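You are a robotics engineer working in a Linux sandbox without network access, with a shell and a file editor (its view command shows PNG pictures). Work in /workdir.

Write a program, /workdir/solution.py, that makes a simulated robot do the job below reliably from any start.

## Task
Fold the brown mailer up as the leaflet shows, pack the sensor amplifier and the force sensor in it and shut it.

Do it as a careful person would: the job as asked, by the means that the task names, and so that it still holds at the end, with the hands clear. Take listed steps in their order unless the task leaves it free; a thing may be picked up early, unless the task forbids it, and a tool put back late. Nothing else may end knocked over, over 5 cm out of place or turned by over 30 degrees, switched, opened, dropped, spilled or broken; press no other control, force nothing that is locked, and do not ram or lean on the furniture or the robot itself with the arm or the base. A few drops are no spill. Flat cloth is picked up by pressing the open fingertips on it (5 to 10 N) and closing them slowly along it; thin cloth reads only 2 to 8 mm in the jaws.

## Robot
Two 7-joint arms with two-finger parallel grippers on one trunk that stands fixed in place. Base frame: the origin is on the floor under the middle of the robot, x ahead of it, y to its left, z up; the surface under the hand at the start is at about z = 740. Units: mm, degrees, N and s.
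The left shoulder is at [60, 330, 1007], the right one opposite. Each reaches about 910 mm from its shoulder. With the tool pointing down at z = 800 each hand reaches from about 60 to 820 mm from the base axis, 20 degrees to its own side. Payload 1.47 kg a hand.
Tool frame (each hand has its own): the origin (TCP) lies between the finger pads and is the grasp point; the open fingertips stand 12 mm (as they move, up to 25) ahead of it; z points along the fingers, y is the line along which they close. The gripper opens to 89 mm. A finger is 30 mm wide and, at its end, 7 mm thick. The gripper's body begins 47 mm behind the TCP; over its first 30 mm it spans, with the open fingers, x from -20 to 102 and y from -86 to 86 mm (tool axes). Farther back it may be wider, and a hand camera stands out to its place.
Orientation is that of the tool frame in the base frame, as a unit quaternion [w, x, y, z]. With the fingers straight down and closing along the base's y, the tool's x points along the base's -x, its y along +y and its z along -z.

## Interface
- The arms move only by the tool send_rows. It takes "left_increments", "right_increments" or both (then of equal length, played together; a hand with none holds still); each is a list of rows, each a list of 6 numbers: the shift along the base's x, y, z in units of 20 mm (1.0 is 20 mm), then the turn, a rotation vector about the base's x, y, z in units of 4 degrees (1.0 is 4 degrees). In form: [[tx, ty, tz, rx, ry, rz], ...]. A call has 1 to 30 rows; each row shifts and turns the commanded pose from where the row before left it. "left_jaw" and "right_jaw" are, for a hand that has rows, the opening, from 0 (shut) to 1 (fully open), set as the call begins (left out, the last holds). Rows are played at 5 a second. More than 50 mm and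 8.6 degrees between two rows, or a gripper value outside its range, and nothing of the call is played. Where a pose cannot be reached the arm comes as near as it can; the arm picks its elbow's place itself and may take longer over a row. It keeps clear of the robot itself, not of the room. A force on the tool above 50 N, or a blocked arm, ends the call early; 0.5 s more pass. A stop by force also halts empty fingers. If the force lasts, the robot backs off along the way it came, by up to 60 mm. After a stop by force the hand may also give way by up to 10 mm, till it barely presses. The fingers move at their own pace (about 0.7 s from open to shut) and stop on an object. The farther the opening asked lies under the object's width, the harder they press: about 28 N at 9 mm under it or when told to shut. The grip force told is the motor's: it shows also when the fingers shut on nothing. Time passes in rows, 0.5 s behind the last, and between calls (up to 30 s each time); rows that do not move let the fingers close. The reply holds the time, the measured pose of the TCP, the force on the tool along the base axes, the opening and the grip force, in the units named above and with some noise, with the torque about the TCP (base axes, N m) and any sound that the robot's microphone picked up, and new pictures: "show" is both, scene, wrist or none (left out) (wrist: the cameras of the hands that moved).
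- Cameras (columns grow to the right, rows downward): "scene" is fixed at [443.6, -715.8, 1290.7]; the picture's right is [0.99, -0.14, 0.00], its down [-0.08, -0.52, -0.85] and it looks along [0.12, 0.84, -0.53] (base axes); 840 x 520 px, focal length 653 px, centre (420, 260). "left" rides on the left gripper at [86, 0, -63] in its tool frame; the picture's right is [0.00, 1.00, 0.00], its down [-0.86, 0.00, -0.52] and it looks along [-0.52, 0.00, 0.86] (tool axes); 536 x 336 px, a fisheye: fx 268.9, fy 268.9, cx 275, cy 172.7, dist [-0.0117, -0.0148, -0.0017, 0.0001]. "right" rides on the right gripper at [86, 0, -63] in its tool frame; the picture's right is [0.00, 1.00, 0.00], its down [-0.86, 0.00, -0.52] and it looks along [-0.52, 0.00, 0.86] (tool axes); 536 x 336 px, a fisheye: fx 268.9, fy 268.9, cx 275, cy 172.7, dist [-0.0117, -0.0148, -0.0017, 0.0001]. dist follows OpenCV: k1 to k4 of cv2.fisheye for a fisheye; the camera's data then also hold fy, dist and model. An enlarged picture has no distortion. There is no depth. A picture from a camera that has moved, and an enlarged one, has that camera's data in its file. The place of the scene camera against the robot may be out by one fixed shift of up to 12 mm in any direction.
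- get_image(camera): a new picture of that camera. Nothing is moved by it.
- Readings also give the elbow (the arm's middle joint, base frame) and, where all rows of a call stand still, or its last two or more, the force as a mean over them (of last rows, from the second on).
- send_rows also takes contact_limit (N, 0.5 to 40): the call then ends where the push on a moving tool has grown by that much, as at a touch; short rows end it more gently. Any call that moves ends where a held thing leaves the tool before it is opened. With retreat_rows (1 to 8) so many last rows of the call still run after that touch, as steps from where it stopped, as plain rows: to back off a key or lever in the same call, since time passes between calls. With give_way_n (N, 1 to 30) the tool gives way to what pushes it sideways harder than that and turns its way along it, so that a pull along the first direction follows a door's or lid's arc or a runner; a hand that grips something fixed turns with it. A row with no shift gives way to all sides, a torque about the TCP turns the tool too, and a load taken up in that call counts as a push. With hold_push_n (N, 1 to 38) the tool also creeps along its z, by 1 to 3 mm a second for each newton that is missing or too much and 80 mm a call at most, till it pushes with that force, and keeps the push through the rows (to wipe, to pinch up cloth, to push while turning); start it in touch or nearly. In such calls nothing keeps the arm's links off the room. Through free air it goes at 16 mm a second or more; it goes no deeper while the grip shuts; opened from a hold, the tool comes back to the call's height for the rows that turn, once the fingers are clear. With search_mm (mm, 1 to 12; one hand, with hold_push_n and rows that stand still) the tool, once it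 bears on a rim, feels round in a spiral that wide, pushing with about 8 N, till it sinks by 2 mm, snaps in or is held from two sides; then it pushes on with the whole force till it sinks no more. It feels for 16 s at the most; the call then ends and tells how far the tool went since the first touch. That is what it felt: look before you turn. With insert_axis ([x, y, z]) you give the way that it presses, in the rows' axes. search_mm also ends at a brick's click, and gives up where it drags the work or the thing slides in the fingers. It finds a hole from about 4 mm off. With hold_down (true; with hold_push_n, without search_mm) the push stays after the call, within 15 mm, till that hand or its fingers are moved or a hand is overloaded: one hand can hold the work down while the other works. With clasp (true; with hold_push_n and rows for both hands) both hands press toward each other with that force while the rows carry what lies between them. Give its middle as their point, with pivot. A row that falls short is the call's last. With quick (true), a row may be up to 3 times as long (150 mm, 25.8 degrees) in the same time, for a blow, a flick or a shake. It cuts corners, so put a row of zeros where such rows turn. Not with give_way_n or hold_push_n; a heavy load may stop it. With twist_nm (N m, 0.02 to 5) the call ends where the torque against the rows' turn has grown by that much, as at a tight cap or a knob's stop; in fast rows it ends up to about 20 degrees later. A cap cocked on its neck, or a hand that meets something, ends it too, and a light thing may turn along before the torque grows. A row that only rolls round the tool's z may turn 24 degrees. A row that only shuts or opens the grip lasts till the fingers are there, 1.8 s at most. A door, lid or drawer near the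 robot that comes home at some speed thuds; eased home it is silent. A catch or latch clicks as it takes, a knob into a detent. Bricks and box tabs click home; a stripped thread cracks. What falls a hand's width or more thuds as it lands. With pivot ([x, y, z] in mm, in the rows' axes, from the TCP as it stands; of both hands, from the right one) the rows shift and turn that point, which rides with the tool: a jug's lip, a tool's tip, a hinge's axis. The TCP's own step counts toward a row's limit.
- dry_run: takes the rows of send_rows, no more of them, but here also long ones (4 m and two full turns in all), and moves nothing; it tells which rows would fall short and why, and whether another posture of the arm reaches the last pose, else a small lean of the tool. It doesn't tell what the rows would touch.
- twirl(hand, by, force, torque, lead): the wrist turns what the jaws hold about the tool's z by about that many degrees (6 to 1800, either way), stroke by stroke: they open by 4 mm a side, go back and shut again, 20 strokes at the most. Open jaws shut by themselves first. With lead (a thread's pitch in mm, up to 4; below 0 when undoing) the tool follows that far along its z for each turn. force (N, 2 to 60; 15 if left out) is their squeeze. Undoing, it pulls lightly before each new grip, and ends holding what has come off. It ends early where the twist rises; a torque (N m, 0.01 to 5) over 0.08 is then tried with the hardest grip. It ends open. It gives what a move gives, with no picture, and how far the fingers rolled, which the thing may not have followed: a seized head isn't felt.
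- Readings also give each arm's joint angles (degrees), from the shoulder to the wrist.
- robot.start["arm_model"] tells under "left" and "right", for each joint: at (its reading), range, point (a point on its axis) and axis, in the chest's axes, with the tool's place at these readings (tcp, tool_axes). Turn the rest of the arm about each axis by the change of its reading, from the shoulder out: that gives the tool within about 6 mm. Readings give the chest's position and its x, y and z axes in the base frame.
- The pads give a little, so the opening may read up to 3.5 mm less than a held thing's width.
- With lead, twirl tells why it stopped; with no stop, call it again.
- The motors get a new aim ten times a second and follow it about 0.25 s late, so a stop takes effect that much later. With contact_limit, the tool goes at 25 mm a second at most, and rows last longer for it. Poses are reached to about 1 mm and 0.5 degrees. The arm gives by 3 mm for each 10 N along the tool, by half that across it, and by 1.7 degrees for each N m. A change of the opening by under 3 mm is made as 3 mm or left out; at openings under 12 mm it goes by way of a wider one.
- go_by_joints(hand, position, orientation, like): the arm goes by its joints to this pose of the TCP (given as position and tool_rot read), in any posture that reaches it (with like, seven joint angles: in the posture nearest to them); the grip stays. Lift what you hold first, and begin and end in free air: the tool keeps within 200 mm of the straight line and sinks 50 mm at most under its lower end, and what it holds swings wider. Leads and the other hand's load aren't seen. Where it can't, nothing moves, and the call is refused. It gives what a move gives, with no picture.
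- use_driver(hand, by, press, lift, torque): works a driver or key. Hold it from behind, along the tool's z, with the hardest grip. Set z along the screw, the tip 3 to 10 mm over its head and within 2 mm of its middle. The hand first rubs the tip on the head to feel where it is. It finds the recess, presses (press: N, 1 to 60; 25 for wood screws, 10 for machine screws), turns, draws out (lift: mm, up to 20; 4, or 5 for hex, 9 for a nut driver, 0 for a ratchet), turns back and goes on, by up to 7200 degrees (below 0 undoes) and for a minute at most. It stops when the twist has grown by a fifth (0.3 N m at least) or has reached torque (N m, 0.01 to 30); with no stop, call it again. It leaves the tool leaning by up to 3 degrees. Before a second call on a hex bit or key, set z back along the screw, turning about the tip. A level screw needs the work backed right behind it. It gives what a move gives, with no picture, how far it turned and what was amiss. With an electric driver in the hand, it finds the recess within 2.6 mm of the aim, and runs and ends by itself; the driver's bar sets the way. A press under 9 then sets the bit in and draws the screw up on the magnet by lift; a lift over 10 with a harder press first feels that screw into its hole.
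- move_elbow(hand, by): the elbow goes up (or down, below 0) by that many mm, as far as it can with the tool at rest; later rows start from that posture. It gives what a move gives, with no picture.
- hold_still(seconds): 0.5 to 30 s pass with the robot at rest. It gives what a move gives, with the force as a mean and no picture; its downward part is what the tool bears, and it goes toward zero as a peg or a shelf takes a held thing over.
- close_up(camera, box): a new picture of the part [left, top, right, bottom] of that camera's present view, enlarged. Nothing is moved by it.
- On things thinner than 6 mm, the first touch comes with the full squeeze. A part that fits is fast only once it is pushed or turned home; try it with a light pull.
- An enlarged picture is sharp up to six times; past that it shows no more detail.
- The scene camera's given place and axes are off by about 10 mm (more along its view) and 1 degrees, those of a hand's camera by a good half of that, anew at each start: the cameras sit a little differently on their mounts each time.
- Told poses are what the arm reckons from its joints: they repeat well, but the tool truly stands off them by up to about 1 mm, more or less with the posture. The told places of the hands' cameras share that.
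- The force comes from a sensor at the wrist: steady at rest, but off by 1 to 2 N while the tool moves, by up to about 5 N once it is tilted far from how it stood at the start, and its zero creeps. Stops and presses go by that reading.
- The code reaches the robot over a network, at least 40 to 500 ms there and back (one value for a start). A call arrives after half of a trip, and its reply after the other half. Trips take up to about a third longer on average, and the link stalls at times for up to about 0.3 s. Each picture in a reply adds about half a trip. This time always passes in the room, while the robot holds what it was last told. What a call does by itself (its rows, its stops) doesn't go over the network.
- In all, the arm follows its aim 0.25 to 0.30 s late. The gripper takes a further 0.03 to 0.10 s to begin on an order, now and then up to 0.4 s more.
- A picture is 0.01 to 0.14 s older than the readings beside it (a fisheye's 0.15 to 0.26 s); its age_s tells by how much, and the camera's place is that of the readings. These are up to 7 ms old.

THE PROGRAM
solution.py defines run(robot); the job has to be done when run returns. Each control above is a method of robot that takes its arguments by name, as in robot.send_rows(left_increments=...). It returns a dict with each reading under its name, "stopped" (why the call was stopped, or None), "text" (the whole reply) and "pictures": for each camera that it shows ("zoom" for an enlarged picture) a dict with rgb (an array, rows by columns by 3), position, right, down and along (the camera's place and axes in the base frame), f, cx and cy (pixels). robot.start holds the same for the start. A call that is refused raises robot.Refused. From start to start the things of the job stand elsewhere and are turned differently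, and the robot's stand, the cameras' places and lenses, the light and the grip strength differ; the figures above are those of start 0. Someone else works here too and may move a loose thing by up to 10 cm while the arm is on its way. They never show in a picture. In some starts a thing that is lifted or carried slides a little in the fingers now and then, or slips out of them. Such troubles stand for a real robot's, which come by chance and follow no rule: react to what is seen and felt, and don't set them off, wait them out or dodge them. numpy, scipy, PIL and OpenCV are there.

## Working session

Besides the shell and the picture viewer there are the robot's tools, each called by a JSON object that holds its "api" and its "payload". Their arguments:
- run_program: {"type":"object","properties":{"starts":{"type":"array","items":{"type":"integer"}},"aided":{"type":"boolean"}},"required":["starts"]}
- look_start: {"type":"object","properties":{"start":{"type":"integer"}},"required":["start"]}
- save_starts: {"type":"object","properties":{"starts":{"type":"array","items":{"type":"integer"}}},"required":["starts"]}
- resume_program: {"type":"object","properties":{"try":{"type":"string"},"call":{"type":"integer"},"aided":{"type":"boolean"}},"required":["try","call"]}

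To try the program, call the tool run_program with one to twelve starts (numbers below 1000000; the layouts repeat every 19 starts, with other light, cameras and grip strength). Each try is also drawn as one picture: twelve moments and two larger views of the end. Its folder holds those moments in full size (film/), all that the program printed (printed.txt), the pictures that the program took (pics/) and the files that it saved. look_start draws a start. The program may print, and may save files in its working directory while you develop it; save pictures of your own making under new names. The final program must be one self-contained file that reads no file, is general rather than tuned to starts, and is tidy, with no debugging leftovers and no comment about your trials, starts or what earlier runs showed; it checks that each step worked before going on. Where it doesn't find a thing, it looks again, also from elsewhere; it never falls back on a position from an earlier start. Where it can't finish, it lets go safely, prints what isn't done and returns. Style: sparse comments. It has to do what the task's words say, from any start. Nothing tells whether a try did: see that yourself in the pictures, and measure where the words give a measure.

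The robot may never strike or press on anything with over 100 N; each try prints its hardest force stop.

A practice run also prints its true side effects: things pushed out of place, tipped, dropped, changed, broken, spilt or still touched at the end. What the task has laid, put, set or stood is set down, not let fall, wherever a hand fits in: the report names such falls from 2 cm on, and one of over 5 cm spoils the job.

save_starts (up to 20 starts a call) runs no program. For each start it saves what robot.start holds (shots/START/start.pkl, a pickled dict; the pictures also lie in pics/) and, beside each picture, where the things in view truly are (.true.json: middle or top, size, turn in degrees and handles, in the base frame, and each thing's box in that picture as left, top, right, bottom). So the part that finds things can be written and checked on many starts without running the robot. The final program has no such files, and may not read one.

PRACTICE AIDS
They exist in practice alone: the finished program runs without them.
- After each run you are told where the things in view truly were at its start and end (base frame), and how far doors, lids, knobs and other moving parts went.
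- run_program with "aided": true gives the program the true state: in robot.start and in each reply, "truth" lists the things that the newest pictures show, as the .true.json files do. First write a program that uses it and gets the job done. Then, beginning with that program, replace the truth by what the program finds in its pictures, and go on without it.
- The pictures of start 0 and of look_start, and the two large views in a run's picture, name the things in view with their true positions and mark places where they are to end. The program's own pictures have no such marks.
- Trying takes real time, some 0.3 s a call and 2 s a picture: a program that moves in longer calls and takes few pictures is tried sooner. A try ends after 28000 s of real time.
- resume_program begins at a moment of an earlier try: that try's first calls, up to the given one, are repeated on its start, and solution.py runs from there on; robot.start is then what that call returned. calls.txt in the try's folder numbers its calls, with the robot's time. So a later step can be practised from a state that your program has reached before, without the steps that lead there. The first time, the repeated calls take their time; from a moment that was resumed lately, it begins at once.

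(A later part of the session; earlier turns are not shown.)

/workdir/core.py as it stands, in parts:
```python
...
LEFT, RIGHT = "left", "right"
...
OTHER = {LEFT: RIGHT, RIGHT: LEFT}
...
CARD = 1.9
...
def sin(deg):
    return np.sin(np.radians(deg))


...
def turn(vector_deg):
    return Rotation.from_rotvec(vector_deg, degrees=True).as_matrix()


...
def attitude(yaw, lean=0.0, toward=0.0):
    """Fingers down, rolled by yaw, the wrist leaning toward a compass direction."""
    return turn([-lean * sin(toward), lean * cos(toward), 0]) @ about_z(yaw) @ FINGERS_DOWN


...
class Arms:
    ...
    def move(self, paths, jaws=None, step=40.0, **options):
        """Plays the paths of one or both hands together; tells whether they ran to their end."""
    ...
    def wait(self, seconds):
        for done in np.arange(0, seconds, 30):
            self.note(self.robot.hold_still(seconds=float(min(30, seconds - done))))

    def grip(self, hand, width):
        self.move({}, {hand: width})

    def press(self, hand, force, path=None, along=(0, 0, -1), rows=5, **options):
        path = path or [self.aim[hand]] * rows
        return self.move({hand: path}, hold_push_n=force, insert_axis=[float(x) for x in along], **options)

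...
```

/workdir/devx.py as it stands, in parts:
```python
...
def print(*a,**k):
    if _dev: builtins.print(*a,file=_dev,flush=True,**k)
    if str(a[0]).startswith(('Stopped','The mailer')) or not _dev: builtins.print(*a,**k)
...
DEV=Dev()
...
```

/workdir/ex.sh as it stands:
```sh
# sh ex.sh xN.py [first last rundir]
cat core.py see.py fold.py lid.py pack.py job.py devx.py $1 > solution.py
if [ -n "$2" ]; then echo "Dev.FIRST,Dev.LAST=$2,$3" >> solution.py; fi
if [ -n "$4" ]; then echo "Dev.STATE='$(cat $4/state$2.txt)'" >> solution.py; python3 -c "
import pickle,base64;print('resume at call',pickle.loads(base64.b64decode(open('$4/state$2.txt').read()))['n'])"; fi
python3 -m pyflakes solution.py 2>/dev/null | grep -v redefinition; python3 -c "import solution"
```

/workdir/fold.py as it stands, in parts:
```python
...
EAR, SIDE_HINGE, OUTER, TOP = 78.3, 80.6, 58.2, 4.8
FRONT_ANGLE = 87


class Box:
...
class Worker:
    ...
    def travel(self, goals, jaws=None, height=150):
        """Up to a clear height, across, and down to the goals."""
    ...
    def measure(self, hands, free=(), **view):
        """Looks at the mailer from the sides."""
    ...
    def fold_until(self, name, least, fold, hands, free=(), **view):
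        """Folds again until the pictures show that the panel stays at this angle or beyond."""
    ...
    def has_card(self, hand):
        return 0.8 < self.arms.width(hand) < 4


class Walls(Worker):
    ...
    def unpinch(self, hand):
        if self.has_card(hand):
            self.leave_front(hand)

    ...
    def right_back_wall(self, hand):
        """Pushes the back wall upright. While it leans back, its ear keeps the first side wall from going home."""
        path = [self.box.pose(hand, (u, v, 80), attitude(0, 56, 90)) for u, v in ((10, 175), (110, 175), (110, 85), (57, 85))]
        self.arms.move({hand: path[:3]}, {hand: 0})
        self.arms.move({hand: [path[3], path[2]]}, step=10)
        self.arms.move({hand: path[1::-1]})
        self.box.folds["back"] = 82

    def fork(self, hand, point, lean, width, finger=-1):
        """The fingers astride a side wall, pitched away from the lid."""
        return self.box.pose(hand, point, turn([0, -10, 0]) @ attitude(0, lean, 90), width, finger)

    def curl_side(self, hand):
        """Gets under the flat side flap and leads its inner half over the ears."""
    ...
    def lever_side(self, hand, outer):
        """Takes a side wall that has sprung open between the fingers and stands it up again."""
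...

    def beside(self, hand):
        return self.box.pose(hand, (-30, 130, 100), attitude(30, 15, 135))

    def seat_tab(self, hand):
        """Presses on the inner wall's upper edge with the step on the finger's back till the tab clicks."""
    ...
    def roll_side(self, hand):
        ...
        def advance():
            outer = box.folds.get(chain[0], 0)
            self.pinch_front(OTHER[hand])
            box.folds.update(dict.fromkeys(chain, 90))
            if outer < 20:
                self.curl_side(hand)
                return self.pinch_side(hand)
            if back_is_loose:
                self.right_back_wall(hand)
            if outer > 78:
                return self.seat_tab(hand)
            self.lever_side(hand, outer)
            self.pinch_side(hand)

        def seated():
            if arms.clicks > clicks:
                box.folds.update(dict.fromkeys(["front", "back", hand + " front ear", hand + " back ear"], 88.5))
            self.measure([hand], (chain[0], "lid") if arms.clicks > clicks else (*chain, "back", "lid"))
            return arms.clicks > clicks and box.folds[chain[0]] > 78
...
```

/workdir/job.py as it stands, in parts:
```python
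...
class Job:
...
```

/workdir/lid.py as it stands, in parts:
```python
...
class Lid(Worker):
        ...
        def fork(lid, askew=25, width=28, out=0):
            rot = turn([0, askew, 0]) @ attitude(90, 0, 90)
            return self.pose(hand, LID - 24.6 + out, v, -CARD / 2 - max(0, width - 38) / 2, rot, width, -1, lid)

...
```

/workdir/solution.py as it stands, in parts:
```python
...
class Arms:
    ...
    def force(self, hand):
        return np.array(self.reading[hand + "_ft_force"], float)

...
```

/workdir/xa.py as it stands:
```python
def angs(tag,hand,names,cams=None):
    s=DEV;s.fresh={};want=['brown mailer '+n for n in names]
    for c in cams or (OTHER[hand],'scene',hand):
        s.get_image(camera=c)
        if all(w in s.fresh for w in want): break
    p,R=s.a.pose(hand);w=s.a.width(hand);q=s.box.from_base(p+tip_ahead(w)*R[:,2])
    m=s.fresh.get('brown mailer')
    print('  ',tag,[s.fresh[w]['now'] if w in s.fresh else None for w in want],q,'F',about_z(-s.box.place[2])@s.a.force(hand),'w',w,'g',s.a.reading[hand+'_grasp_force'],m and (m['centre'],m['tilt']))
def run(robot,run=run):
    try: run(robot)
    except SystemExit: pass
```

```bash
cd /workdir; cat > x12.py <<'E'
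NAMES=lambda hand:[hand+' '+n for n in ('outer wall','wall top','inner wall')]+['back wall','front wall',hand+' back ear',hand+' front ear']
def hold_ears(self, hand):
    arms=self.arms
    A=lambda tag: angs(tag,hand,['back wall','front wall',hand+' back ear',hand+' front ear'],(OTHER[hand],'scene',hand))
    def pose(z, width=0, rock=0):
        return self.box.pose(hand, (7 + 15 * sin(rock), EAR, z), attitude(0, 15 + rock, 180), width)
    self.unpinch(hand)
    self.travel({hand: pose(70, 30)}, {hand: 30}, 100)
    arms.move({hand: pose(26, 30)}, step=15)
    A('astride')
    arms.move({hand: pose(26)}, {hand: 0})
    arms.wait(0.5)
    A('ears')
    arms.move({hand: [pose(z, 0, (0, 3, 6, 3)[z % 4]) for z in range(24, 7, -1)]}, step=4, contact_limit=30)
    A('stroked')
    arms.press(hand, 3, rows=4)
    A('eased')
Walls.hold_ears=hold_ears
def pinch_side(self, hand):
    arms = self.arms
    A=lambda tag: angs(tag,hand,NAMES(hand),(OTHER[hand],'scene',hand))
    def pinch(z, rock=0, width=6):
        return self.box.pose(hand, (15 * sin(rock), 78, z), turn([0, -10 - rock, 0]) @ attitude(0), width)
    for v, z, lean, width in ((37, 46, 16, 50), (42, 30, 8, 43), (50, 18, 2, 33), (58, 13, 0, 24)):
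        arms.move({hand: self.fork(hand, (0, v, z), lean, width)}, {hand: width}, step=10)
    arms.move({hand: pinch(14)}, {hand: 0})
    arms.wait(0.5)
    A('pinched')
    if 2.2 * CARD < arms.width(hand) < 6 * CARD:
        arms.grip(hand, 9)
        arms.move({hand: pinch(35, width=9)}, step=8)
        arms.grip(hand, 0)
        A('regrip')
        stroke = [pinch(z, (0, 4, 8, 4)[z % 4]) for z in range(24, -1, -1)]
        arms.move({hand: stroke}, step=4, contact_limit=40)
        A('slid')
        arms.press(hand, 3, rows=4)
    arms.grip(hand, max(20, arms.width(hand) + 5))
    arms.move({hand: [self.fork(hand, (-3, 78.2, 72), 0, 20, 0), self.beside(hand)]})
    A('left')
Walls.pinch_side=pinch_side
def roll_sides(self):
    walls=self.walls
    walls.fold_until("back", 79, lambda: walls.right_back_wall(RIGHT), [RIGHT], ("lid",))
    walls.hold_ears(LEFT)
    walls.measure([RIGHT], ("back", "front", "lid"))
    walls.curl_side(RIGHT)
    walls.pinch_side(RIGHT)
    print('gap',DEV.gap,DEV.slack)
Job.roll_sides=roll_sides
E
cat xa.py >> x12.py; sh ex.sh x12.py 3 3 runs/066_start107
```

```text
resume at call 243
```

{"api": "resume_program", "payload": {"try": "066_start107", "call": 243, "aided": true}}

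```text
start 107: the program ran to its end; ended at 482 s after 43 calls; force stops 0; side effects: mailer left front ear is still touched; mailer left back ear is still touched; picture: runs/067_start107/film.png
truly, at the start (base frame, mm): brown mailer middle [432.0, -19.0, 741.0], turned -77.0 degrees; sensor amplifier middle [646.0, 254.0, 748.0], turned 34.0 degrees; brown mailer inside top [436.0, -18.0, 742.0], turned -77.0 degrees; force sensor middle [668.0, -140.0, 749.0], turned -80.0 degrees; brown mailer right inner wall middle [471.0, -186.0, 741.0], turned to -0.0 degrees (shut 90.0, open 0.0); brown mailer right wall top middle [464.0, -156.0, 741.0], turned to -0.0 degrees (shut 90.0, open 0.0); brown mailer right front ear middle [383.0, -131.0, 741.0], turned to -0.0 degrees (shut 90.0, open 0.0); brown mailer right outer wall middle [457.0, -126.0, 741.0], turned to -0.0 degrees (shut 90.0, open 0.0); brown mailer left inner wall middle [392.0, 149.0, 741.0], turned to -0.0 degrees (shut 90.0, open 0.0); brown mailer right back ear middle [525.0, -98.0, 741.0], turned to 0.0 degrees (shut 90.0, open 0.0); brown mailer left wall top middle [399.0, 119.0, 741.0], turned to -0.0 degrees (shut 90.0, open 0.0); brown mailer left back ear middle [481.0, 94.0, 741.0], turned to 0.0 degrees (shut 90.0, open 0.0); brown mailer left lid wing middle [556.0, 107.0, 741.0], turned to 0.0 degrees (shut 90.0, open 0.0); brown mailer front wall middle [359.0, -36.0, 741.0], turned to 0.0 degrees (shut 90.0, open 0.0); brown mailer left outer wall middle [407.0, 88.0, 741.0], turned to -0.0 degrees (shut 90.0, open 0.0); end cap middle [573.0, 450.0, 747.0], turned -90.0 degrees
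truly, at the end (base frame, mm): brown mailer middle [470.0, -54.0, 741.0], turned -91.0 degrees; sensor amplifier middle [441.0, 320.0, 748.0], turned 0.0 degrees; brown mailer inside top [474.0, -54.0, 742.0], turned -91.0 degrees; force sensor middle [683.0, -165.0, 749.0], turned -97.0 degrees; brown mailer left back ear middle [497.0, 24.0, 768.0], turned to 90.4 degrees (shut 90.0, open 0.0); brown mailer left front ear middle [446.0, 25.0, 768.0], turned to 90.5 degrees (shut 90.0, open 0.0); brown mailer left outer wall middle [472.0, 56.0, 741.0], turned to 0.8 degrees (shut 90.0, open 0.0); brown mailer left wall top middle [473.0, 87.0, 742.0], turned to 1.0 degrees (shut 90.0, open 0.0); brown mailer left lid wing middle [515.0, 39.0, 844.0], turned to 0.0 degrees (shut 90.0, open 0.0); brown mailer right lid wing middle [510.0, -149.0, 844.0], turned to 1.3 degrees (shut 90.0, open 0.0); brown mailer back wall middle [515.0, -55.0, 770.0], turned to 91.5 degrees (shut 90.0, open 0.0); brown mailer front wall middle [424.0, -53.0, 770.0], turned to 91.7 degrees (shut 90.0, open 0.0); brown mailer left inner wall middle [474.0, 118.0, 743.0], turned to -0.0 degrees (shut 90.0, open 0.0); brown mailer lid middle [513.0, -55.0, 844.0], turned to -0.2 degrees (shut 90.0, open 0.0); brown mailer right front ear middle [442.0, -135.0, 768.0], turned to 81.5 degrees (shut 90.0, open 0.0); brown mailer right inner wall middle [466.0, -222.0, 756.0], turned to -1.2 degrees (shut 90.0, open 0.0)
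truly, parts that move: brown mailer right inner wall turns from 90 (shut) to 0 (open) degrees: -0 at the start, -1.2 to 13.6 on the way, -1.2 at the end; brown mailer right wall top turns from 90 (shut) to 0 (open) degrees: -0 at the start, -0 to 27.5 on the way, 27.5 at the end; brown mailer right front ear turns from 90 (shut) to 0 (open) degrees: -0 at the start, -4.6 to 143.6 on the way, 81.5 at the end; brown mailer right outer wall turns from 90 (shut) to 0 (open) degrees: -0 at the start, -3.1 to 4.2 on the way, -0 at the end; brown mailer left inner wall turns from 90 (shut) to 0 (open) degrees: -0 at the start, -0 to -0 on the way, -0 at the end; brown mailer right back ear turns from 90 (shut) to 0 (open) degrees: 0 at the start, 0 to 143.6 on the way, 81.3 at the end; brown mailer left wall top turns from 90 (shut) to 0 (open) degrees: -0 at the start, -0 to 2.2 on the way, 1 at the end; brown mailer left back ear turns from 90 (shut) to 0 (open) degrees: 0 at the start, -1.1 to 144.3 on the way, 90.4 at the end
The mailer is folded, packed and shut.
```

```bash
cd /workdir; cat runs/067_start107/dev.txt | cut -c1-220
```

```text
== 3 roll_sides #243 t425 gap 999 slack 999
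#249 [469.9 -54.2  -0.8] err [0.  0.5 0.1] q1.06 back 84/84 lid -1/-0
     Lbe 82 Lfe 81 Rbe 81 Rfe 82 Rwing 2 front 87
   astride [83.3, 84.8, 81.7, 81.3] [ 6.2 77.6 26.2] F [0.6 0.3 0.6] w 30.0 g 0.1 ([470.0, -55.0, 741.0], 0)
   ears [83.0, 84.1, 88.6, 88.1] [ 7.2 78.  26.4] F [0.5 0.1 0.6] w 2.0 g 19.3 ([472.0, -56.0, 741.0], 0)
   stroked [92.0, 92.5, 90.2, 90.3] [ 9.6 76.1 16.5] F [-1.3  1.8 16.5] w 2.0 g 19.4 ([472.0, -56.0, 741.0], 0)
   eased [92.0, 92.4, 90.0, 90.1] [ 8.3 77.9 16.4] F [1.  0.  3.9] w 2.0 g 19.3 ([470.0, -55.0, 741.0], 0)
#264 [469.7 -53.8  -1.1] err [-0.3  1.1  0.1] q1.08 back 93/92 front 92/92 lid -1/-0
     Lbe 90 Lfe 90
   pinched [-0.0, 27.5, -1.2, 91.5, 91.7, 90.2, 90.1] [ -0.1 -78.2  13.4] F [-0.9 -0.4  0. ] w 2.0 g 19.6 ([470.0, -54.0, 741.0], 0)
   left [None, None, -1.2, 91.5, 91.7, 81.3, 81.5] [ -29.4 -129.5  100.4] F [ 0.  -0.7 -0.9] w 20.0 g 0.1 ([470.0, -54.0, 741.0], 0)
gap 28.376494148410515 183.79016468194988
The mailer is folded, packed and shut.
```

```bash
cd /workdir && python3 - <<'E'
def rep(f,a,b):
    s=open(f).read(); assert s.count(a)==1,(f,a); open(f,'w').write(s.replace(a,b))
rep('fold.py','''    def fork(self, hand, point, lean, width, finger=-1):
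''','''    def ear_pinch(self, hand, z, width=0, rock=0):
        return self.box.pose(hand, (7 + 15 * sin(rock), EAR, z), attitude(0, 15 + rock, 180), width)

    def hold_ears(self, hand):
        """Pinches the tips of both ears and strokes them down, which holds the front and the back wall upright."""
        arms = self.arms
        self.unpinch(hand)
        self.travel({hand: self.ear_pinch(hand, 70, 30)}, {hand: 30}, 100)
        arms.move({hand: self.ear_pinch(hand, 26, 30)}, step=15)
        arms.move({hand: self.ear_pinch(hand, 26)}, {hand: 0})
        arms.wait(0.5)
        if self.has_card(hand):
            arms.move({hand: [self.ear_pinch(hand, z, 0, ROCKING[z % 4]) for z in range(24, 7, -1)]}, step=4, contact_limit=30)
            arms.press(hand, 3, rows=4)
        DEV.show('ears', [hand])

    def leave_ears(self, hand):
        self.arms.grip(hand, 30)
        self.arms.move({hand: [self.ear_pinch(hand, 75, 30), self.box.pose(hand, (-46, 160, 110), attitude(60, 30, 110))]})

    def fork(self, hand, point, lean, width, finger=-1):
''')
rep('fold.py','''            stroke = [pinch(z, (0, 4, 8, 4)[z % 4]) for z in range(24, -1, -1)]
            arms.move({hand: stroke}, step=4, contact_limit=40)
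''','''            arms.move({hand: [pinch(z, ROCKING[z % 4]) for z in range(24, -1, -1)]}, step=4, contact_limit=40)
''')
rep('fold.py','''FRONT_ANGLE = 87
''','''FRONT_ANGLE = 87
ROCKING = 0, 4, 8, 4
''')
rep('fold.py','''                return self.seat_tab(hand)
            self.lever_side(hand, outer)
            self.pinch_side(hand)
''','''                return self.seat_tab(hand)
            if back_is_loose:
                self.hold_ears(OTHER[hand])
            self.lever_side(hand, outer)
            self.pinch_side(hand)
            if back_is_loose:
                self.leave_ears(OTHER[hand])
''')
E
cat > x13.py <<'E'
NAMES=lambda hand:[hand+' '+n for n in ('outer wall','wall top','inner wall')]+['back wall','front wall',hand+' back ear',hand+' front ear']
def show(tag='',hands=(LEFT,RIGHT),f=DEV.show):
    if tag in('slid','seat'): angs(tag,hands[0],NAMES(hands[0]))
    elif tag=='ears': angs(tag,hands[0],['back wall','front wall'])
    else: f(tag,hands)
DEV.show=show
def pinch_side(self,hand,f=Walls.pinch_side):
    f(self,hand)
    angs('after',hand,NAMES(hand))
Walls.pinch_side=pinch_side
E
cat xa.py >> x13.py; sh ex.sh x13.py 3 4 runs/066_start107; sed -i 's/Dev.FIRST,Dev.LAST=3,4/Dev.FIRST,Dev.LAST=3,3/' solution.py
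```

```text
resume at call 243
```

{"api": "resume_program", "payload": {"try": "066_start107", "call": 243, "aided": true}}

```text
start 107: the program ran to its end; ended at 560 s after 87 calls; force stops 0; side effects: none; picture: runs/068_start107/film.png
truly, at the start (base frame, mm): brown mailer middle [432.0, -19.0, 741.0], turned -77.0 degrees; sensor amplifier middle [646.0, 254.0, 748.0], turned 34.0 degrees; brown mailer inside top [436.0, -18.0, 742.0], turned -77.0 degrees; force sensor middle [668.0, -140.0, 749.0], turned -80.0 degrees; brown mailer right inner wall middle [471.0, -186.0, 741.0], turned to -0.0 degrees (shut 90.0, open 0.0); brown mailer right wall top middle [464.0, -156.0, 741.0], turned to -0.0 degrees (shut 90.0, open 0.0); brown mailer right front ear middle [383.0, -131.0, 741.0], turned to -0.0 degrees (shut 90.0, open 0.0); brown mailer right outer wall middle [457.0, -126.0, 741.0], turned to -0.0 degrees (shut 90.0, open 0.0); brown mailer left inner wall middle [392.0, 149.0, 741.0], turned to -0.0 degrees (shut 90.0, open 0.0); brown mailer right back ear middle [525.0, -98.0, 741.0], turned to 0.0 degrees (shut 90.0, open 0.0); brown mailer left wall top middle [399.0, 119.0, 741.0], turned to -0.0 degrees (shut 90.0, open 0.0); brown mailer left back ear middle [481.0, 94.0, 741.0], turned to 0.0 degrees (shut 90.0, open 0.0); brown mailer left lid wing middle [556.0, 107.0, 741.0], turned to 0.0 degrees (shut 90.0, open 0.0); brown mailer front wall middle [359.0, -36.0, 741.0], turned to 0.0 degrees (shut 90.0, open 0.0); brown mailer left outer wall middle [407.0, 88.0, 741.0], turned to -0.0 degrees (shut 90.0, open 0.0); end cap middle [573.0, 450.0, 747.0], turned -90.0 degrees
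truly, at the end (base frame, mm): brown mailer middle [468.0, -54.0, 741.0], turned -90.0 degrees; sensor amplifier middle [441.0, 320.0, 748.0], turned 0.0 degrees; brown mailer inside top [472.0, -55.0, 742.0], turned -90.0 degrees; force sensor middle [683.0, -165.0, 749.0], turned -97.0 degrees; brown mailer left lid wing middle [516.0, 39.0, 844.0], turned to 0.0 degrees (shut 90.0, open 0.0); brown mailer right lid wing middle [514.0, -149.0, 844.0], turned to 1.2 degrees (shut 90.0, open 0.0); brown mailer right wall top middle [467.0, -133.0, 799.0], turned to 95.0 degrees (shut 90.0, open 0.0); brown mailer left wall top middle [469.0, 24.0, 799.0], turned to 92.8 degrees (shut 90.0, open 0.0); brown mailer right outer wall middle [467.0, -136.0, 770.0], turned to 89.5 degrees (shut 90.0, open 0.0); brown mailer right inner wall middle [467.0, -130.0, 770.0], turned to 84.2 degrees (shut 90.0, open 0.0); brown mailer left outer wall middle [469.0, 27.0, 770.0], turned to 89.5 degrees (shut 90.0, open 0.0); brown mailer left inner wall middle [469.0, 21.0, 771.0], turned to 86.5 degrees (shut 90.0, open 0.0); brown mailer right back ear middle [494.0, -133.0, 768.0], turned to 89.4 degrees (shut 90.0, open 0.0); brown mailer left back ear middle [495.0, 24.0, 768.0], turned to 89.4 degrees (shut 90.0, open 0.0); brown mailer left front ear middle [442.0, 24.0, 768.0], turned to 89.4 degrees (shut 90.0, open 0.0); brown mailer tuck flap middle [515.0, -55.0, 915.0], turned to 0.6 degrees (shut 90.0, open 0.0)
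truly, parts that move: brown mailer right inner wall turns from 90 (shut) to 0 (open) degrees: -0 at the start, -0 to 106.5 on the way, 84.2 at the end; brown mailer right wall top turns from 90 (shut) to 0 (open) degrees: -0 at the start, -0 to 96.4 on the way, 95 at the end; brown mailer right front ear turns from 90 (shut) to 0 (open) degrees: -0 at the start, -0 to 90.1 on the way, 89.4 at the end; brown mailer right outer wall turns from 90 (shut) to 0 (open) degrees: -0 at the start, -0 to 90.4 on the way, 89.5 at the end; brown mailer left inner wall turns from 90 (shut) to 0 (open) degrees: -0 at the start, -0 to 106.7 on the way, 86.5 at the end; brown mailer right back ear turns from 90 (shut) to 0 (open) degrees: 0 at the start, 0 to 90.3 on the way, 89.4 at the end; brown mailer left wall top turns from 90 (shut) to 0 (open) degrees: -0 at the start, -0 to 103.3 on the way, 92.8 at the end; brown mailer left back ear turns from 90 (shut) to 0 (open) degrees: 0 at the start, 0 to 89.8 on the way, 89.4 at the end
The mailer is folded, packed and shut.
```

```bash
cd /workdir; cat runs/068_start107/dev.txt | cut -c1-220
```

```text
== 3 roll_sides #243 t425 gap 999 slack 999
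#249 [470.  -54.2  -0.7] err [0.1 0.5 0.1] q1.05 back 84/84 lid -1/-0
     Lbe 82 Lfe 81 Rbe 81 Rfe 82 Rwing 2 front 87
#252 [470.  -54.   -0.7] err [0.1 0.7 0.1] q1.04 back 84/84 lid -1/-0
   slid [90.3, 83.8, 96.7, 80.3, 86.6, 89.7, 89.7] [  4.5 -77.6   9.9] F [ 0.7 -4.  19.8] w 6.4 g 22.5 ([471.0, -53.0, 741.0], 0)
   after [89.5, 80.4, 98.8, 80.6, 86.6, 89.3, 89.3] [ -32.3 -129.6   97.4] F [-0.6  0.1  0. ] w 20.4 g 0.0 ([470.0, -55.0, 741.0], 0)
#278 [469.7 -54.6  -0.6] err [-0.2  0.1  0.3] q0.99 right outer 89 right top 90/80 right inner 90/99 back 81/81 lid -1/-0
     Rfe 89
  #286 heard: click
   seat [90.4, 96.4, 84.0, 90.6, 86.8, 90.0, 90.1] [ -2.6 -66.4  49.3] F [-3.5 -1.9 13.8] w 0.0 g 16.6 ([470.0, -54.0, 741.0], 0)
#292 [469.5 -55.   -0.6] err [-0.5 -0.4  0.3] q0.87 right outer 90/90 lid 8
     Rbe 89 Rinner 84 Rtop 95
#298 [469.1 -55.6  -0.3] err [ 0.3 -1.1  0. ] q1.01 back 92/90 lid 1/0
     Router 90
  #316 heard: click
   slid [90.4, 93.9, 86.6, 89.2, 87.3, 89.8, 89.8] [ 5.  77.3 11.5] F [ 0.5  7.3 20.2] w 6.4 g 22.6 ([470.0, -57.0, 741.0], 0)
   after [89.5, 92.8, 86.5, 89.3, 88.8, None, 89.4] [-30.7 129.6  98.2] F [ 0.2 -0.2 -0.2] w 20.4 g 0.1 ([469.0, -55.0, 743.0], 2)
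#328 [467.2 -54.9  -0.5] err [-1.8 -0.4 -0.4] q1.00 left outer 89 lid 4/0
     Lfe 89 Ltop 93 back 89 front 89
The mailer is folded, packed and shut.
```

```bash
cd /workdir && cat > x14.py <<'E'
def pinch_side(self,hand,f=Walls.pinch_side):
    DEV.count=getattr(DEV,'count',0)+1
    if DEV.count==1:
        arms=self.arms
        for v, z, lean, width in ((37, 46, 16, 50), (42, 30, 8, 43), (50, 18, 2, 33), (58, 13, 0, 24)):
            arms.move({hand: self.fork(hand, (0, v, z), lean, width)}, {hand: width}, step=10)
        arms.move({hand: self.box.pose(hand, (0, 78, 14), turn([0, -10, 0]) @ attitude(0), 6)}, {hand: 0})
        arms.wait(3)
        arms.grip(hand,20)
        arms.move({hand: [self.fork(hand, (-3, 78.2, 72), 0, 20, 0), self.beside(hand)]})
    else: f(self,hand)
Walls.pinch_side=pinch_side
E
cat x13.py >> x14.py; sh ex.sh x14.py 3 3 runs/066_start107; echo 'Job.roll_sides=lambda self,f=Job.roll_sides:(f(self),print("gap",DEV.gap,DEV.slack))' >> solution.py
```

```text
resume at call 243
```

{"api": "resume_program", "payload": {"try": "066_start107", "call": 243, "aided": true}}

```text
start 107: the program ran to its end; ended at 550 s after 81 calls; force stops 0; side effects: none; picture: runs/069_start107/film.png
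truly, at the start (base frame, mm): brown mailer middle [432.0, -19.0, 741.0], turned -77.0 degrees; sensor amplifier middle [646.0, 254.0, 748.0], turned 34.0 degrees; brown mailer inside top [436.0, -18.0, 742.0], turned -77.0 degrees; force sensor middle [668.0, -140.0, 749.0], turned -80.0 degrees; brown mailer right inner wall middle [471.0, -186.0, 741.0], turned to -0.0 degrees (shut 90.0, open 0.0); brown mailer right wall top middle [464.0, -156.0, 741.0], turned to -0.0 degrees (shut 90.0, open 0.0); brown mailer right front ear middle [383.0, -131.0, 741.0], turned to -0.0 degrees (shut 90.0, open 0.0); brown mailer right outer wall middle [457.0, -126.0, 741.0], turned to -0.0 degrees (shut 90.0, open 0.0); brown mailer left inner wall middle [392.0, 149.0, 741.0], turned to -0.0 degrees (shut 90.0, open 0.0); brown mailer right back ear middle [525.0, -98.0, 741.0], turned to 0.0 degrees (shut 90.0, open 0.0); brown mailer left wall top middle [399.0, 119.0, 741.0], turned to -0.0 degrees (shut 90.0, open 0.0); brown mailer left back ear middle [481.0, 94.0, 741.0], turned to 0.0 degrees (shut 90.0, open 0.0); brown mailer left lid wing middle [556.0, 107.0, 741.0], turned to 0.0 degrees (shut 90.0, open 0.0); brown mailer front wall middle [359.0, -36.0, 741.0], turned to 0.0 degrees (shut 90.0, open 0.0); brown mailer left outer wall middle [407.0, 88.0, 741.0], turned to -0.0 degrees (shut 90.0, open 0.0); end cap middle [573.0, 450.0, 747.0], turned -90.0 degrees
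truly, at the end (base frame, mm): brown mailer middle [468.0, -55.0, 741.0], turned -91.0 degrees; sensor amplifier middle [441.0, 320.0, 748.0], turned 0.0 degrees; brown mailer inside top [472.0, -55.0, 742.0], turned -91.0 degrees; force sensor middle [683.0, -165.0, 749.0], turned -97.0 degrees; brown mailer left lid wing middle [517.0, 38.0, 844.0], turned to 0.0 degrees (shut 90.0, open 0.0); brown mailer right lid wing middle [514.0, -150.0, 844.0], turned to 1.2 degrees (shut 90.0, open 0.0); brown mailer right wall top middle [467.0, -134.0, 799.0], turned to 95.0 degrees (shut 90.0, open 0.0); brown mailer left wall top middle [469.0, 23.0, 799.0], turned to 93.7 degrees (shut 90.0, open 0.0); brown mailer right outer wall middle [467.0, -136.0, 770.0], turned to 89.5 degrees (shut 90.0, open 0.0); brown mailer right inner wall middle [467.0, -131.0, 770.0], turned to 84.3 degrees (shut 90.0, open 0.0); brown mailer left outer wall middle [469.0, 26.0, 770.0], turned to 89.5 degrees (shut 90.0, open 0.0); brown mailer right back ear middle [494.0, -134.0, 768.0], turned to 89.4 degrees (shut 90.0, open 0.0); brown mailer left inner wall middle [469.0, 21.0, 770.0], turned to 85.5 degrees (shut 90.0, open 0.0); brown mailer left front ear middle [443.0, 24.0, 769.0], turned to 89.4 degrees (shut 90.0, open 0.0); brown mailer left back ear middle [496.0, 23.0, 768.0], turned to 89.4 degrees (shut 90.0, open 0.0); brown mailer tuck flap middle [516.0, -56.0, 915.0], turned to 0.6 degrees (shut 90.0, open 0.0)
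truly, parts that move: brown mailer right inner wall turns from 90 (shut) to 0 (open) degrees: -0 at the start, -0 to 106.4 on the way, 84.3 at the end; brown mailer right wall top turns from 90 (shut) to 0 (open) degrees: -0 at the start, -0 to 96.4 on the way, 95 at the end; brown mailer right front ear turns from 90 (shut) to 0 (open) degrees: -0 at the start, -0 to 90 on the way, 89.4 at the end; brown mailer right outer wall turns from 90 (shut) to 0 (open) degrees: -0 at the start, -0 to 90.4 on the way, 89.5 at the end; brown mailer left inner wall turns from 90 (shut) to 0 (open) degrees: -0 at the start, -0 to 106.3 on the way, 85.5 at the end; brown mailer right back ear turns from 90 (shut) to 0 (open) degrees: 0 at the start, 0 to 90 on the way, 89.4 at the end; brown mailer left wall top turns from 90 (shut) to 0 (open) degrees: -0 at the start, -0 to 103.8 on the way, 93.7 at the end; brown mailer left back ear turns from 90 (shut) to 0 (open) degrees: 0 at the start, 0 to 90 on the way, 89.4 at the end
The mailer is folded, packed and shut.
```

```bash
cd /workdir; cat runs/069_start107/dev.txt | cut -c1-220
```

```text
== 3 <lambda> #243 t425 gap 999 slack 999
#249 [470.  -54.2  -0.7] err [0.1 0.5 0.1] q1.05 back 84/84 lid -1/-0
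     Lbe 82 Lfe 81 Rbe 81 Rfe 82 Rwing 2 front 87
#252 [469.9 -54.   -0.8] err [-0.1  0.7  0.1] q1.07 back 84/84 lid -1/-0
   after [89.6, 74.0, 105.1, 80.1, 87.2, 89.3, 89.4] [ -29.9 -129.4   99.3] F [-0.8 -0.7 -0.4] w 20.0 g 0.1 ([470.0, -55.0, 741.0], 0)
#272 [469.7 -54.3  -0.6] err [-0.2  0.4  0.3] q1.01 right outer 89 right top 90/74 right inner 90/105 back 81/80 lid -1/-0
     Rfe 89
  #280 heard: click
   seat [90.4, 96.4, 84.0, 89.0, 87.3, 90.0, 90.0] [ -3.1 -66.2  49.2] F [-2.5 -0.8 12.6] w 0.0 g 17.5 ([470.0, -55.0, 741.0], 0)
#286 [469.1 -55.   -0.7] err [-0.9 -0.   0.2] q1.01 right outer 90/90 lid 1
     Rbe 89 Rinner 84 Rtop 95
#292 [469.  -56.5  -0.3] err [ 0.  -1.2  0.5] q1.03 back 90/89 lid 0/0
     Router 90
  #310 heard: click
   slid [90.2, 94.9, 85.6, 89.0, 87.3, 89.7, 89.7] [ 5.5 77.6 11.9] F [-1.6  7.7 22.3] w 6.4 g 22.6 ([470.0, -58.0, 741.0], 0)
   after [89.5, 93.7, 85.5, 89.2, 88.8, None, 89.4] [-31.7 130.2  97.8] F [ 0.1 -0.1  0. ] w 20.4 g 0.1 ([469.0, -55.0, 742.0], 1)
#322 [467.6 -55.6  -0.7] err [-1.4 -0.3  0.1] q1.03 left outer 89 lid 4/0
     Lfe 89 Ltop 94 back 89 front 89
gap 19.49112168676931 183.11438558489
The mailer is folded, packed and shut.
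```

```bash
cd /workdir && sed -i 's/attitude(0), 6)}, {hand: 0})$/attitude(0), 12)}, {hand: 12})/; s/arms.wait(3)/arms.wait(0.5)/' x14.py && head -12 x14.py && sh ex.sh x14.py 3 3 runs/066_start107; echo 'Job.roll_sides=lambda self,f=Job.roll_sides:(f(self),print("gap",DEV.gap,DEV.slack))' >> solution.py
```

```text
def pinch_side(self,hand,f=Walls.pinch_side):
    DEV.count=getattr(DEV,'count',0)+1
    if DEV.count==1:
        arms=self.arms
        for v, z, lean, width in ((37, 46, 16, 50), (42, 30, 8, 43), (50, 18, 2, 33), (58, 13, 0, 24)):
            arms.move({hand: self.fork(hand, (0, v, z), lean, width)}, {hand: width}, step=10)
        arms.move({hand: self.box.pose(hand, (0, 78, 14), turn([0, -10, 0]) @ attitude(0), 12)}, {hand: 12})
        arms.wait(0.5)
        arms.grip(hand,20)
        arms.move({hand: [self.fork(hand, (-3, 78.2, 72), 0, 20, 0), self.beside(hand)]})
    else: f(self,hand)
Walls.pinch_side=pinch_side
resume at call 243
```

{"api": "resume_program", "payload": {"try": "066_start107", "call": 243, "aided": true}}

```text
start 107: the program ran to its end; ended at 979 s after 349 calls; force stops 0; side effects: none; picture: runs/070_start107/film.png
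truly, at the start (base frame, mm): brown mailer middle [432.0, -19.0, 741.0], turned -77.0 degrees; sensor amplifier middle [646.0, 254.0, 748.0], turned 34.0 degrees; brown mailer inside top [436.0, -18.0, 742.0], turned -77.0 degrees; force sensor middle [668.0, -140.0, 749.0], turned -80.0 degrees; brown mailer right inner wall middle [471.0, -186.0, 741.0], turned to -0.0 degrees (shut 90.0, open 0.0); brown mailer right wall top middle [464.0, -156.0, 741.0], turned to -0.0 degrees (shut 90.0, open 0.0); brown mailer right front ear middle [383.0, -131.0, 741.0], turned to -0.0 degrees (shut 90.0, open 0.0); brown mailer right outer wall middle [457.0, -126.0, 741.0], turned to -0.0 degrees (shut 90.0, open 0.0); brown mailer left inner wall middle [392.0, 149.0, 741.0], turned to -0.0 degrees (shut 90.0, open 0.0); brown mailer right back ear middle [525.0, -98.0, 741.0], turned to 0.0 degrees (shut 90.0, open 0.0); brown mailer left wall top middle [399.0, 119.0, 741.0], turned to -0.0 degrees (shut 90.0, open 0.0); brown mailer left back ear middle [481.0, 94.0, 741.0], turned to 0.0 degrees (shut 90.0, open 0.0); brown mailer left lid wing middle [556.0, 107.0, 741.0], turned to 0.0 degrees (shut 90.0, open 0.0); brown mailer front wall middle [359.0, -36.0, 741.0], turned to 0.0 degrees (shut 90.0, open 0.0); brown mailer left outer wall middle [407.0, 88.0, 741.0], turned to -0.0 degrees (shut 90.0, open 0.0); end cap middle [573.0, 450.0, 747.0], turned -90.0 degrees
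truly, at the end (base frame, mm): brown mailer middle [466.0, -53.0, 741.0], turned -86.0 degrees; sensor amplifier middle [441.0, 320.0, 748.0], turned 0.0 degrees; brown mailer inside top [470.0, -53.0, 742.0], turned -86.0 degrees; force sensor middle [683.0, -165.0, 749.0], turned -97.0 degrees; brown mailer right inner wall middle [473.0, -169.0, 813.0], turned to 101.1 degrees (shut 90.0, open 0.0); brown mailer right lid wing middle [531.0, -143.0, 843.0], turned to -1.4 degrees (shut 90.0, open 0.0); brown mailer right wall top middle [474.0, -174.0, 786.0], turned to -46.1 degrees (shut 90.0, open 0.0); brown mailer right outer wall middle [472.0, -153.0, 763.0], turned to 49.9 degrees (shut 90.0, open 0.0); brown mailer right front ear middle [442.0, -136.0, 770.0], turned to 82.3 degrees (shut 90.0, open 0.0); brown mailer right back ear middle [501.0, -133.0, 770.0], turned to 81.4 degrees (shut 90.0, open 0.0); brown mailer tuck flap middle [534.0, -49.0, 913.0], turned to 0.4 degrees (shut 90.0, open 0.0); brown mailer lid middle [524.0, -50.0, 843.0], turned to -1.3 degrees (shut 90.0, open 0.0); brown mailer front wall middle [418.0, -56.0, 769.0], turned to 84.7 degrees (shut 90.0, open 0.0); brown mailer back wall middle [515.0, -50.0, 770.0], turned to 83.6 degrees (shut 90.0, open 0.0); brown mailer left lid wing middle [519.0, 44.0, 844.0], turned to 0.0 degrees (shut 90.0, open 0.0); brown mailer left inner wall middle [455.0, 118.0, 742.0], turned to 0.2 degrees (shut 90.0, open 0.0)
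truly, parts that move: brown mailer right inner wall turns from 90 (shut) to 0 (open) degrees: -0 at the start, -0 to 168.7 on the way, 101.1 at the end; brown mailer right wall top turns from 90 (shut) to 0 (open) degrees: -0 at the start, -109.2 to 80.7 on the way, -46.1 at the end; brown mailer right front ear turns from 90 (shut) to 0 (open) degrees: -0 at the start, -0 to 89.8 on the way, 82.3 at the end; brown mailer right outer wall turns from 90 (shut) to 0 (open) degrees: -0 at the start, -0 to 90.3 on the way, 49.9 at the end; brown mailer left inner wall turns from 90 (shut) to 0 (open) degrees: -0 at the start, -0 to 0.4 on the way, 0.2 at the end; brown mailer right back ear turns from 90 (shut) to 0 (open) degrees: 0 at the start, 0 to 90 on the way, 81.4 at the end; brown mailer left wall top turns from 90 (shut) to 0 (open) degrees: -0 at the start, -0 to 1.2 on the way, 0.7 at the end; brown mailer left back ear turns from 90 (shut) to 0 (open) degrees: 0 at the start, 0 to 91.1 on the way, 81.9 at the end
Stopped because the right wall's tab would not click in. Not done: rolling the side walls over.
```

```bash
cd /workdir; cat runs/070_start107/dev.txt | cut -c1-220
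```

```text
== 3 <lambda> #243 t425 gap 999 slack 999
#249 [470.  -54.2  -0.7] err [0.1 0.5 0.1] q1.05 back 84/84 lid -1/-0
     Lbe 82 Lfe 81 Rbe 81 Rfe 82 Rwing 2 front 87
#252 [470.  -54.   -0.7] err [0.1 0.7 0.1] q1.04 back 84/84 lid -1/-0
   after [49.6, 44.7, 53.2, 79.7, 86.5, 81.3, 83.6] [ -30.7 -129.8   99.6] F [-0.5 -0.4  0.1] w 20.4 g 0.1 ([470.0, -55.0, 741.0], 0)
    other folds [('right outer', 86, 48), ('right top', 90, 88), ('right inner', 90, 90), ('back', 80, 80), ('lid', -1, -2)] [53.9 20.6 71.4]
#272 [469.7 -53.8  -0.7] err [-0.2  0.8  0.2] q0.71 right outer 48 right top 88/45 right inner 90/53 back 80/80 lid -2/-0
   ears [92.4, 92.4] [ 8.1 77.4 16.4] F [-0.2  0.5  3.5] w 2.0 g 19.9 ([471.0, -55.0, 741.0], 0)
   after [49.9, 9.8, 66.1, 92.3, 92.3, None, 88.3] [ -31.4 -133.8  101.4] F [-0.9 -0.3 -0.2] w 64.0 g 0.1 ([471.0, -56.0, 741.0], 0)
    other folds [('right outer', 78, 49), ('right top', 90, 28), ('right inner', 90, 49), ('back', 82, 83), ('lid', 1, -1)] [ 55.8  54.8 101.5]
#304 [469.6 -55.6  -0. ] err [-1.4 -0.3  0.8] q1.02 right outer 49/50 right top 28/10 right inner 49/66 back 83 lid -1
     Rwing -1
   ears [92.3, 92.4] [ 8.5 77.2 16.4] F [ 1.  -0.2  3.2] w 2.0 g 19.5 ([471.0, -57.0, 741.0], 0)
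   after [None, -34.3, 94.8, 92.4, 92.5, None, 88.3] [ -31.2 -130.5  100.1] F [-0.7 -0.9 -0.5] w 57.6 g 0.0 ([470.0, -56.0, 741.0], 0)
    other folds [('right outer', 90, 45), ('right top', 90, 35), ('right inner', 90, 30), ('back', 82, 83), ('lid', 1, 0)] [ 61.4  62.2 104.8]
#339 [468.6 -56.1   0.5] err [-1.4 -0.1  0.5] q1.05 right outer 45/50 right top 35/-34 right inner 30/95 back 83 lid -0
   ears [92.2, 92.4] [ 8.5 77.7 16.2] F [ 1.  -0.3  3.7] w 2.0 g 18.7 ([470.0, -57.0, 741.0], 0)
   after [50.0, -39.7, 97.9, 92.3, 92.5, None, 88.9] [ -31.9 -129.    99.6] F [-0.8 -0.5  0. ] w 58.4 g 0.0 ([470.0, -56.0, 741.0], 0)
    other folds [('right outer', 90, 44), ('right top', 90, 88), ('right inner', 90, 90), ('back', 82, 82), ('lid', 1, 1)] [64.5 65.1 84. ]
#374 [467.5 -56.    0.7] err [-2.2 -0.   0. ] q0.84 right outer 44/50 right top 88/-40 right inner 90/98 back 82 lid 1
   ears [92.0, 92.4] [ 8.9 77.7 16.7] F [ 0.7 -0.   3.1] w 2.0 g 19.2 ([469.0, -57.0, 741.0], 0)
  #394 row 2 (right hand): the held thing left the tool
   after [None, -41.0, 99.4, 92.0, 92.4, None, 88.3] [ -31.3 -129.5  102.3] F [-0.5  0.1 -0.6] w 58.8 g 0.1 ([468.0, -56.0, 741.0], 0)
    other folds [('right outer', 91, 47), ('right top', 90, 18), ('right inner', 90, 43), ('back', 82, 83), ('lid', 1, 0)] [ 63.7  63.8 106.2]
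#410 [466.8 -56.1   1.4] err [-1.5 -0.1  0.4] q1.06 right outer 47/50 right top 18/-41 right inner 43/99 back 83 lid -0
   ears [91.5, 92.4] [ 8.8 77.9 16.6] F [ 0.7 -0.   3.2] w 2.0 g 19.5 ([469.0, -57.0, 741.0], 0)
  #430 row 2 (right hand): the held thing left the tool
   after [None, -42.2, 100.7, 91.6, 92.4, None, 88.3] [ -31.  -129.1  100.7] F [-0.3 -0.5  0.7] w 58.0 g 0.0 ([470.0, -55.0, 741.0], 0)
    other folds [('right outer', 90, 45), ('right top', 90, 36), ('right inner', 90, 27), ('back', 82, 83), ('lid', 2, 1)] [ 64.2  64.2 107.5]
#446 [468.1 -55.8   2.5] err [-1.6 -0.5  0.6] q1.08 right outer 45/50 right top 36/-42 right inner 27/101 back 83 lid 1
   ears [91.9, 92.4] [ 8.6 77.5 16.8] F [0.5 0.1 3.9] w 2.0 g 19.6 ([469.0, -57.0, 741.0], 0)
  #466 row 2 (right hand): the held thing left the tool
   after [None, -43.8, 100.6, 92.0, 92.4, None, 88.3] [ -32.1 -129.5   99.9] F [-0.8 -0.1  0.1] w 57.2 g 0.1 ([469.0, -56.0, 741.0], 0)
    other folds [('right outer', 90, 47), ('right top', 90, 17), ('right inner', 90, 42), ('back', 82, 83), ('lid', 1, 0)] [ 65.7  65.2 106.9]
#482 [467.8 -55.8   3.2] err [-1.2 -0.1  0.3] q1.07 right outer 47/50 right top 17/-44 right inner 42/101 back 83 lid -0
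   ears [91.1, 92.5] [ 8.2 77.9 16.8] F [ 0.2 -0.   3.6] w 2.0 g 18.7 ([469.0, -57.0, 741.0], 0)
   after [None, -43.8, 101.0, 91.3, 92.5, None, 88.8] [ -31.2 -129.9  102. ] F [-1.  -0.1  0.3] w 58.0 g 0.1 ([469.0, -56.0, 741.0], 0)
    other folds [('right outer', 90, 45), ('right top', 90, 29), ('right inner', 90, 83), ('back', 83, 83), ('lid', 1, 2)] [66.8 67.5 93.5]
#517 [466.  -55.5   2.7] err [-2.   0.5 -0.2] q0.93 right outer 45/50 right top 29/-44 right inner 83/101 back 83 lid 2
     Rwing 1
   ears [91.3, 92.4] [ 7.8 77.5 16.8] F [ 0.4 -0.   3.4] w 2.0 g 19.5 ([467.0, -56.0, 741.0], 0)
  #537 row 2 (right hand): the held thing left the tool
   after [None, -43.9, 101.1, 91.3, 92.4, None, 88.3] [ -31.3 -129.5  101.4] F [-0.8 -0.5  0.4] w 58.0 g 0.0 ([468.0, -54.0, 741.0], 0)
    other folds [('right outer', 90, 44), ('right top', 90, 88), ('right inner', 90, 90), ('back', 82, 82), ('lid', 2, 2)] [67.7 67.8 87.2]
#553 [465.8 -53.8   3.1] err [-2.2  0.5  0.2] q0.87 right outer 44/50 right top 88/-44 right inner 90/101 back 82 lid 2
   ears [92.5, 92.4] [ 7.4 78.3 16.5] F [0.6 0.1 3.6] w 2.0 g 19.2 ([466.0, -54.0, 741.0], 0)
   after [None, -46.1, 101.1, 92.3, 92.2, None, 88.2] [ -31.  -130.4  100.2] F [-0.8 -0.4  0.4] w 59.6 g 0.0 ([466.0, -53.0, 741.0], 0)
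    other folds [('right outer', 90, 44), ('right top', 90, 88), ('right inner', 90, 90), ('back', 82, 82), ('lid', 0, 1)] [70.4 70.7 90.7]
#588 [464.  -52.8   3.7] err [-2.   0.5 -0.1] q0.91 right outer 44/50 right top 88/-46 right inner 90/101 back 82 lid 1
     Rwing -1
Stopped because the right wall's tab would not click in. Not done: rolling the side walls over.
```

```bash
cd /workdir; python3 - <<'E'
def rep(f,a,b):
    s=open(f).read(); assert s.count(a)==1,(f,a); open(f,'w').write(s.replace(a,b))
rep('fold.py','''            if back_is_loose:
                self.hold_ears(OTHER[hand])
            self.lever_side(hand, outer)
            self.pinch_side(hand)
            if back_is_loose:
                self.leave_ears(OTHER[hand])
''','''            self.lever_side(hand, outer)
            self.pinch_side(hand, back_is_loose)
''')
s=open('fold.py').read()
a=s.index('    def pinch_side(self, hand):'); b=s.index('    def beside(')
s=s[:a]+'''    def pinch_side(self, hand, by_ears=False):
        """Squeezes the inner wall against the ears and strokes it down, so that its tab enters the slot."""
        arms = self.arms

        def pinch(z, rock=0, width=6):
            return self.box.pose(hand, (15 * sin(rock), 78, z), turn([0, -10 - rock, 0]) @ attitude(0), width)

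        for v, z, lean, width in ((37, 46, 16, 50), (42, 30, 8, 43), (50, 18, 2, 33), (58, 13, 0, 24)):
            arms.move({hand: self.fork(hand, (0, v, z), lean, width)}, {hand: width}, step=10)
        arms.move({hand: pinch(14)}, {hand: 0})
        arms.wait(0.5)
        closed = 2.2 * CARD < arms.width(hand) < 6 * CARD
        if closed:
            arms.grip(hand, 9)
            # Only now: the inner wall could not swing in between walls that are held upright.
            if by_ears:
                self.hold_ears(OTHER[hand])
            arms.move({hand: pinch(35, width=9)}, step=8)
            arms.grip(hand, 0)
            # Rocking lets the pads slip under a moderate force.
            arms.move({hand: [pinch(z, ROCKING[z % 4]) for z in range(24, -1, -1)]}, step=4, contact_limit=40)
            DEV.show('slid', [hand])
            # Take the load off first, or the hand would drop on the floor as it opens.
            arms.press(hand, 3, rows=4)
        arms.grip(hand, max(20, arms.width(hand) + 5))
        arms.move({hand: [self.fork(hand, (-3, 78.2, 72), 0, 20, 0), self.beside(hand)]})
        if closed and by_ears:
            self.leave_ears(OTHER[hand])

'''+s[b:]
open('fold.py','w').write(s)
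E
sed -i 's/def pinch_side(self,hand,f=Walls.pinch_side):/def pinch_side(self,hand,*a,f=Walls.pinch_side):/; s/f(self,hand)$/f(self,hand,*a)/' x13.py x14.py; sed -i "s/    angs('after',hand,NAMES(hand))/    angs('after',hand,NAMES(hand))\n    DEV.c2=getattr(DEV,'c2',0)+1\n    if DEV.c2==4: raise SystemExit/" x13.py x14.py; cat x14.py | head -24; sh ex.sh x14.py 3 3 runs/066_start107; echo 'Job.roll_sides=lambda self,f=Job.roll_sides:(f(self),print("gap",DEV.gap,DEV.slack))' >> solution.py
```

```text
def pinch_side(self,hand,*a,f=Walls.pinch_side):
    DEV.count=getattr(DEV,'count',0)+1
    if DEV.count==1:
        arms=self.arms
        for v, z, lean, width in ((37, 46, 16, 50), (42, 30, 8, 43), (50, 18, 2, 33), (58, 13, 0, 24)):
            arms.move({hand: self.fork(hand, (0, v, z), lean, width)}, {hand: width}, step=10)
        arms.move({hand: self.box.pose(hand, (0, 78, 14), turn([0, -10, 0]) @ attitude(0), 12)}, {hand: 12})
        arms.wait(0.5)
        arms.grip(hand,20)
        arms.move({hand: [self.fork(hand, (-3, 78.2, 72), 0, 20, 0), self.beside(hand)]})
    else: f(self,hand,*a)
Walls.pinch_side=pinch_side
NAMES=lambda hand:[hand+' '+n for n in ('outer wall','wall top','inner wall')]+['back wall','front wall',hand+' back ear',hand+' front ear']
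def show(tag='',hands=(LEFT,RIGHT),f=DEV.show):
    if tag in('slid','seat'): angs(tag,hands[0],NAMES(hands[0]))
    elif tag=='ears': angs(tag,hands[0],['back wall','front wall'])
    else: f(tag,hands)
DEV.show=show
def pinch_side(self,hand,*a,f=Walls.pinch_side):
    f(self,hand,*a)
    angs('after',hand,NAMES(hand))
    DEV.c2=getattr(DEV,'c2',0)+1
    if DEV.c2==4: raise SystemExit
Walls.pinch_side=pinch_side
resume at call 243
```

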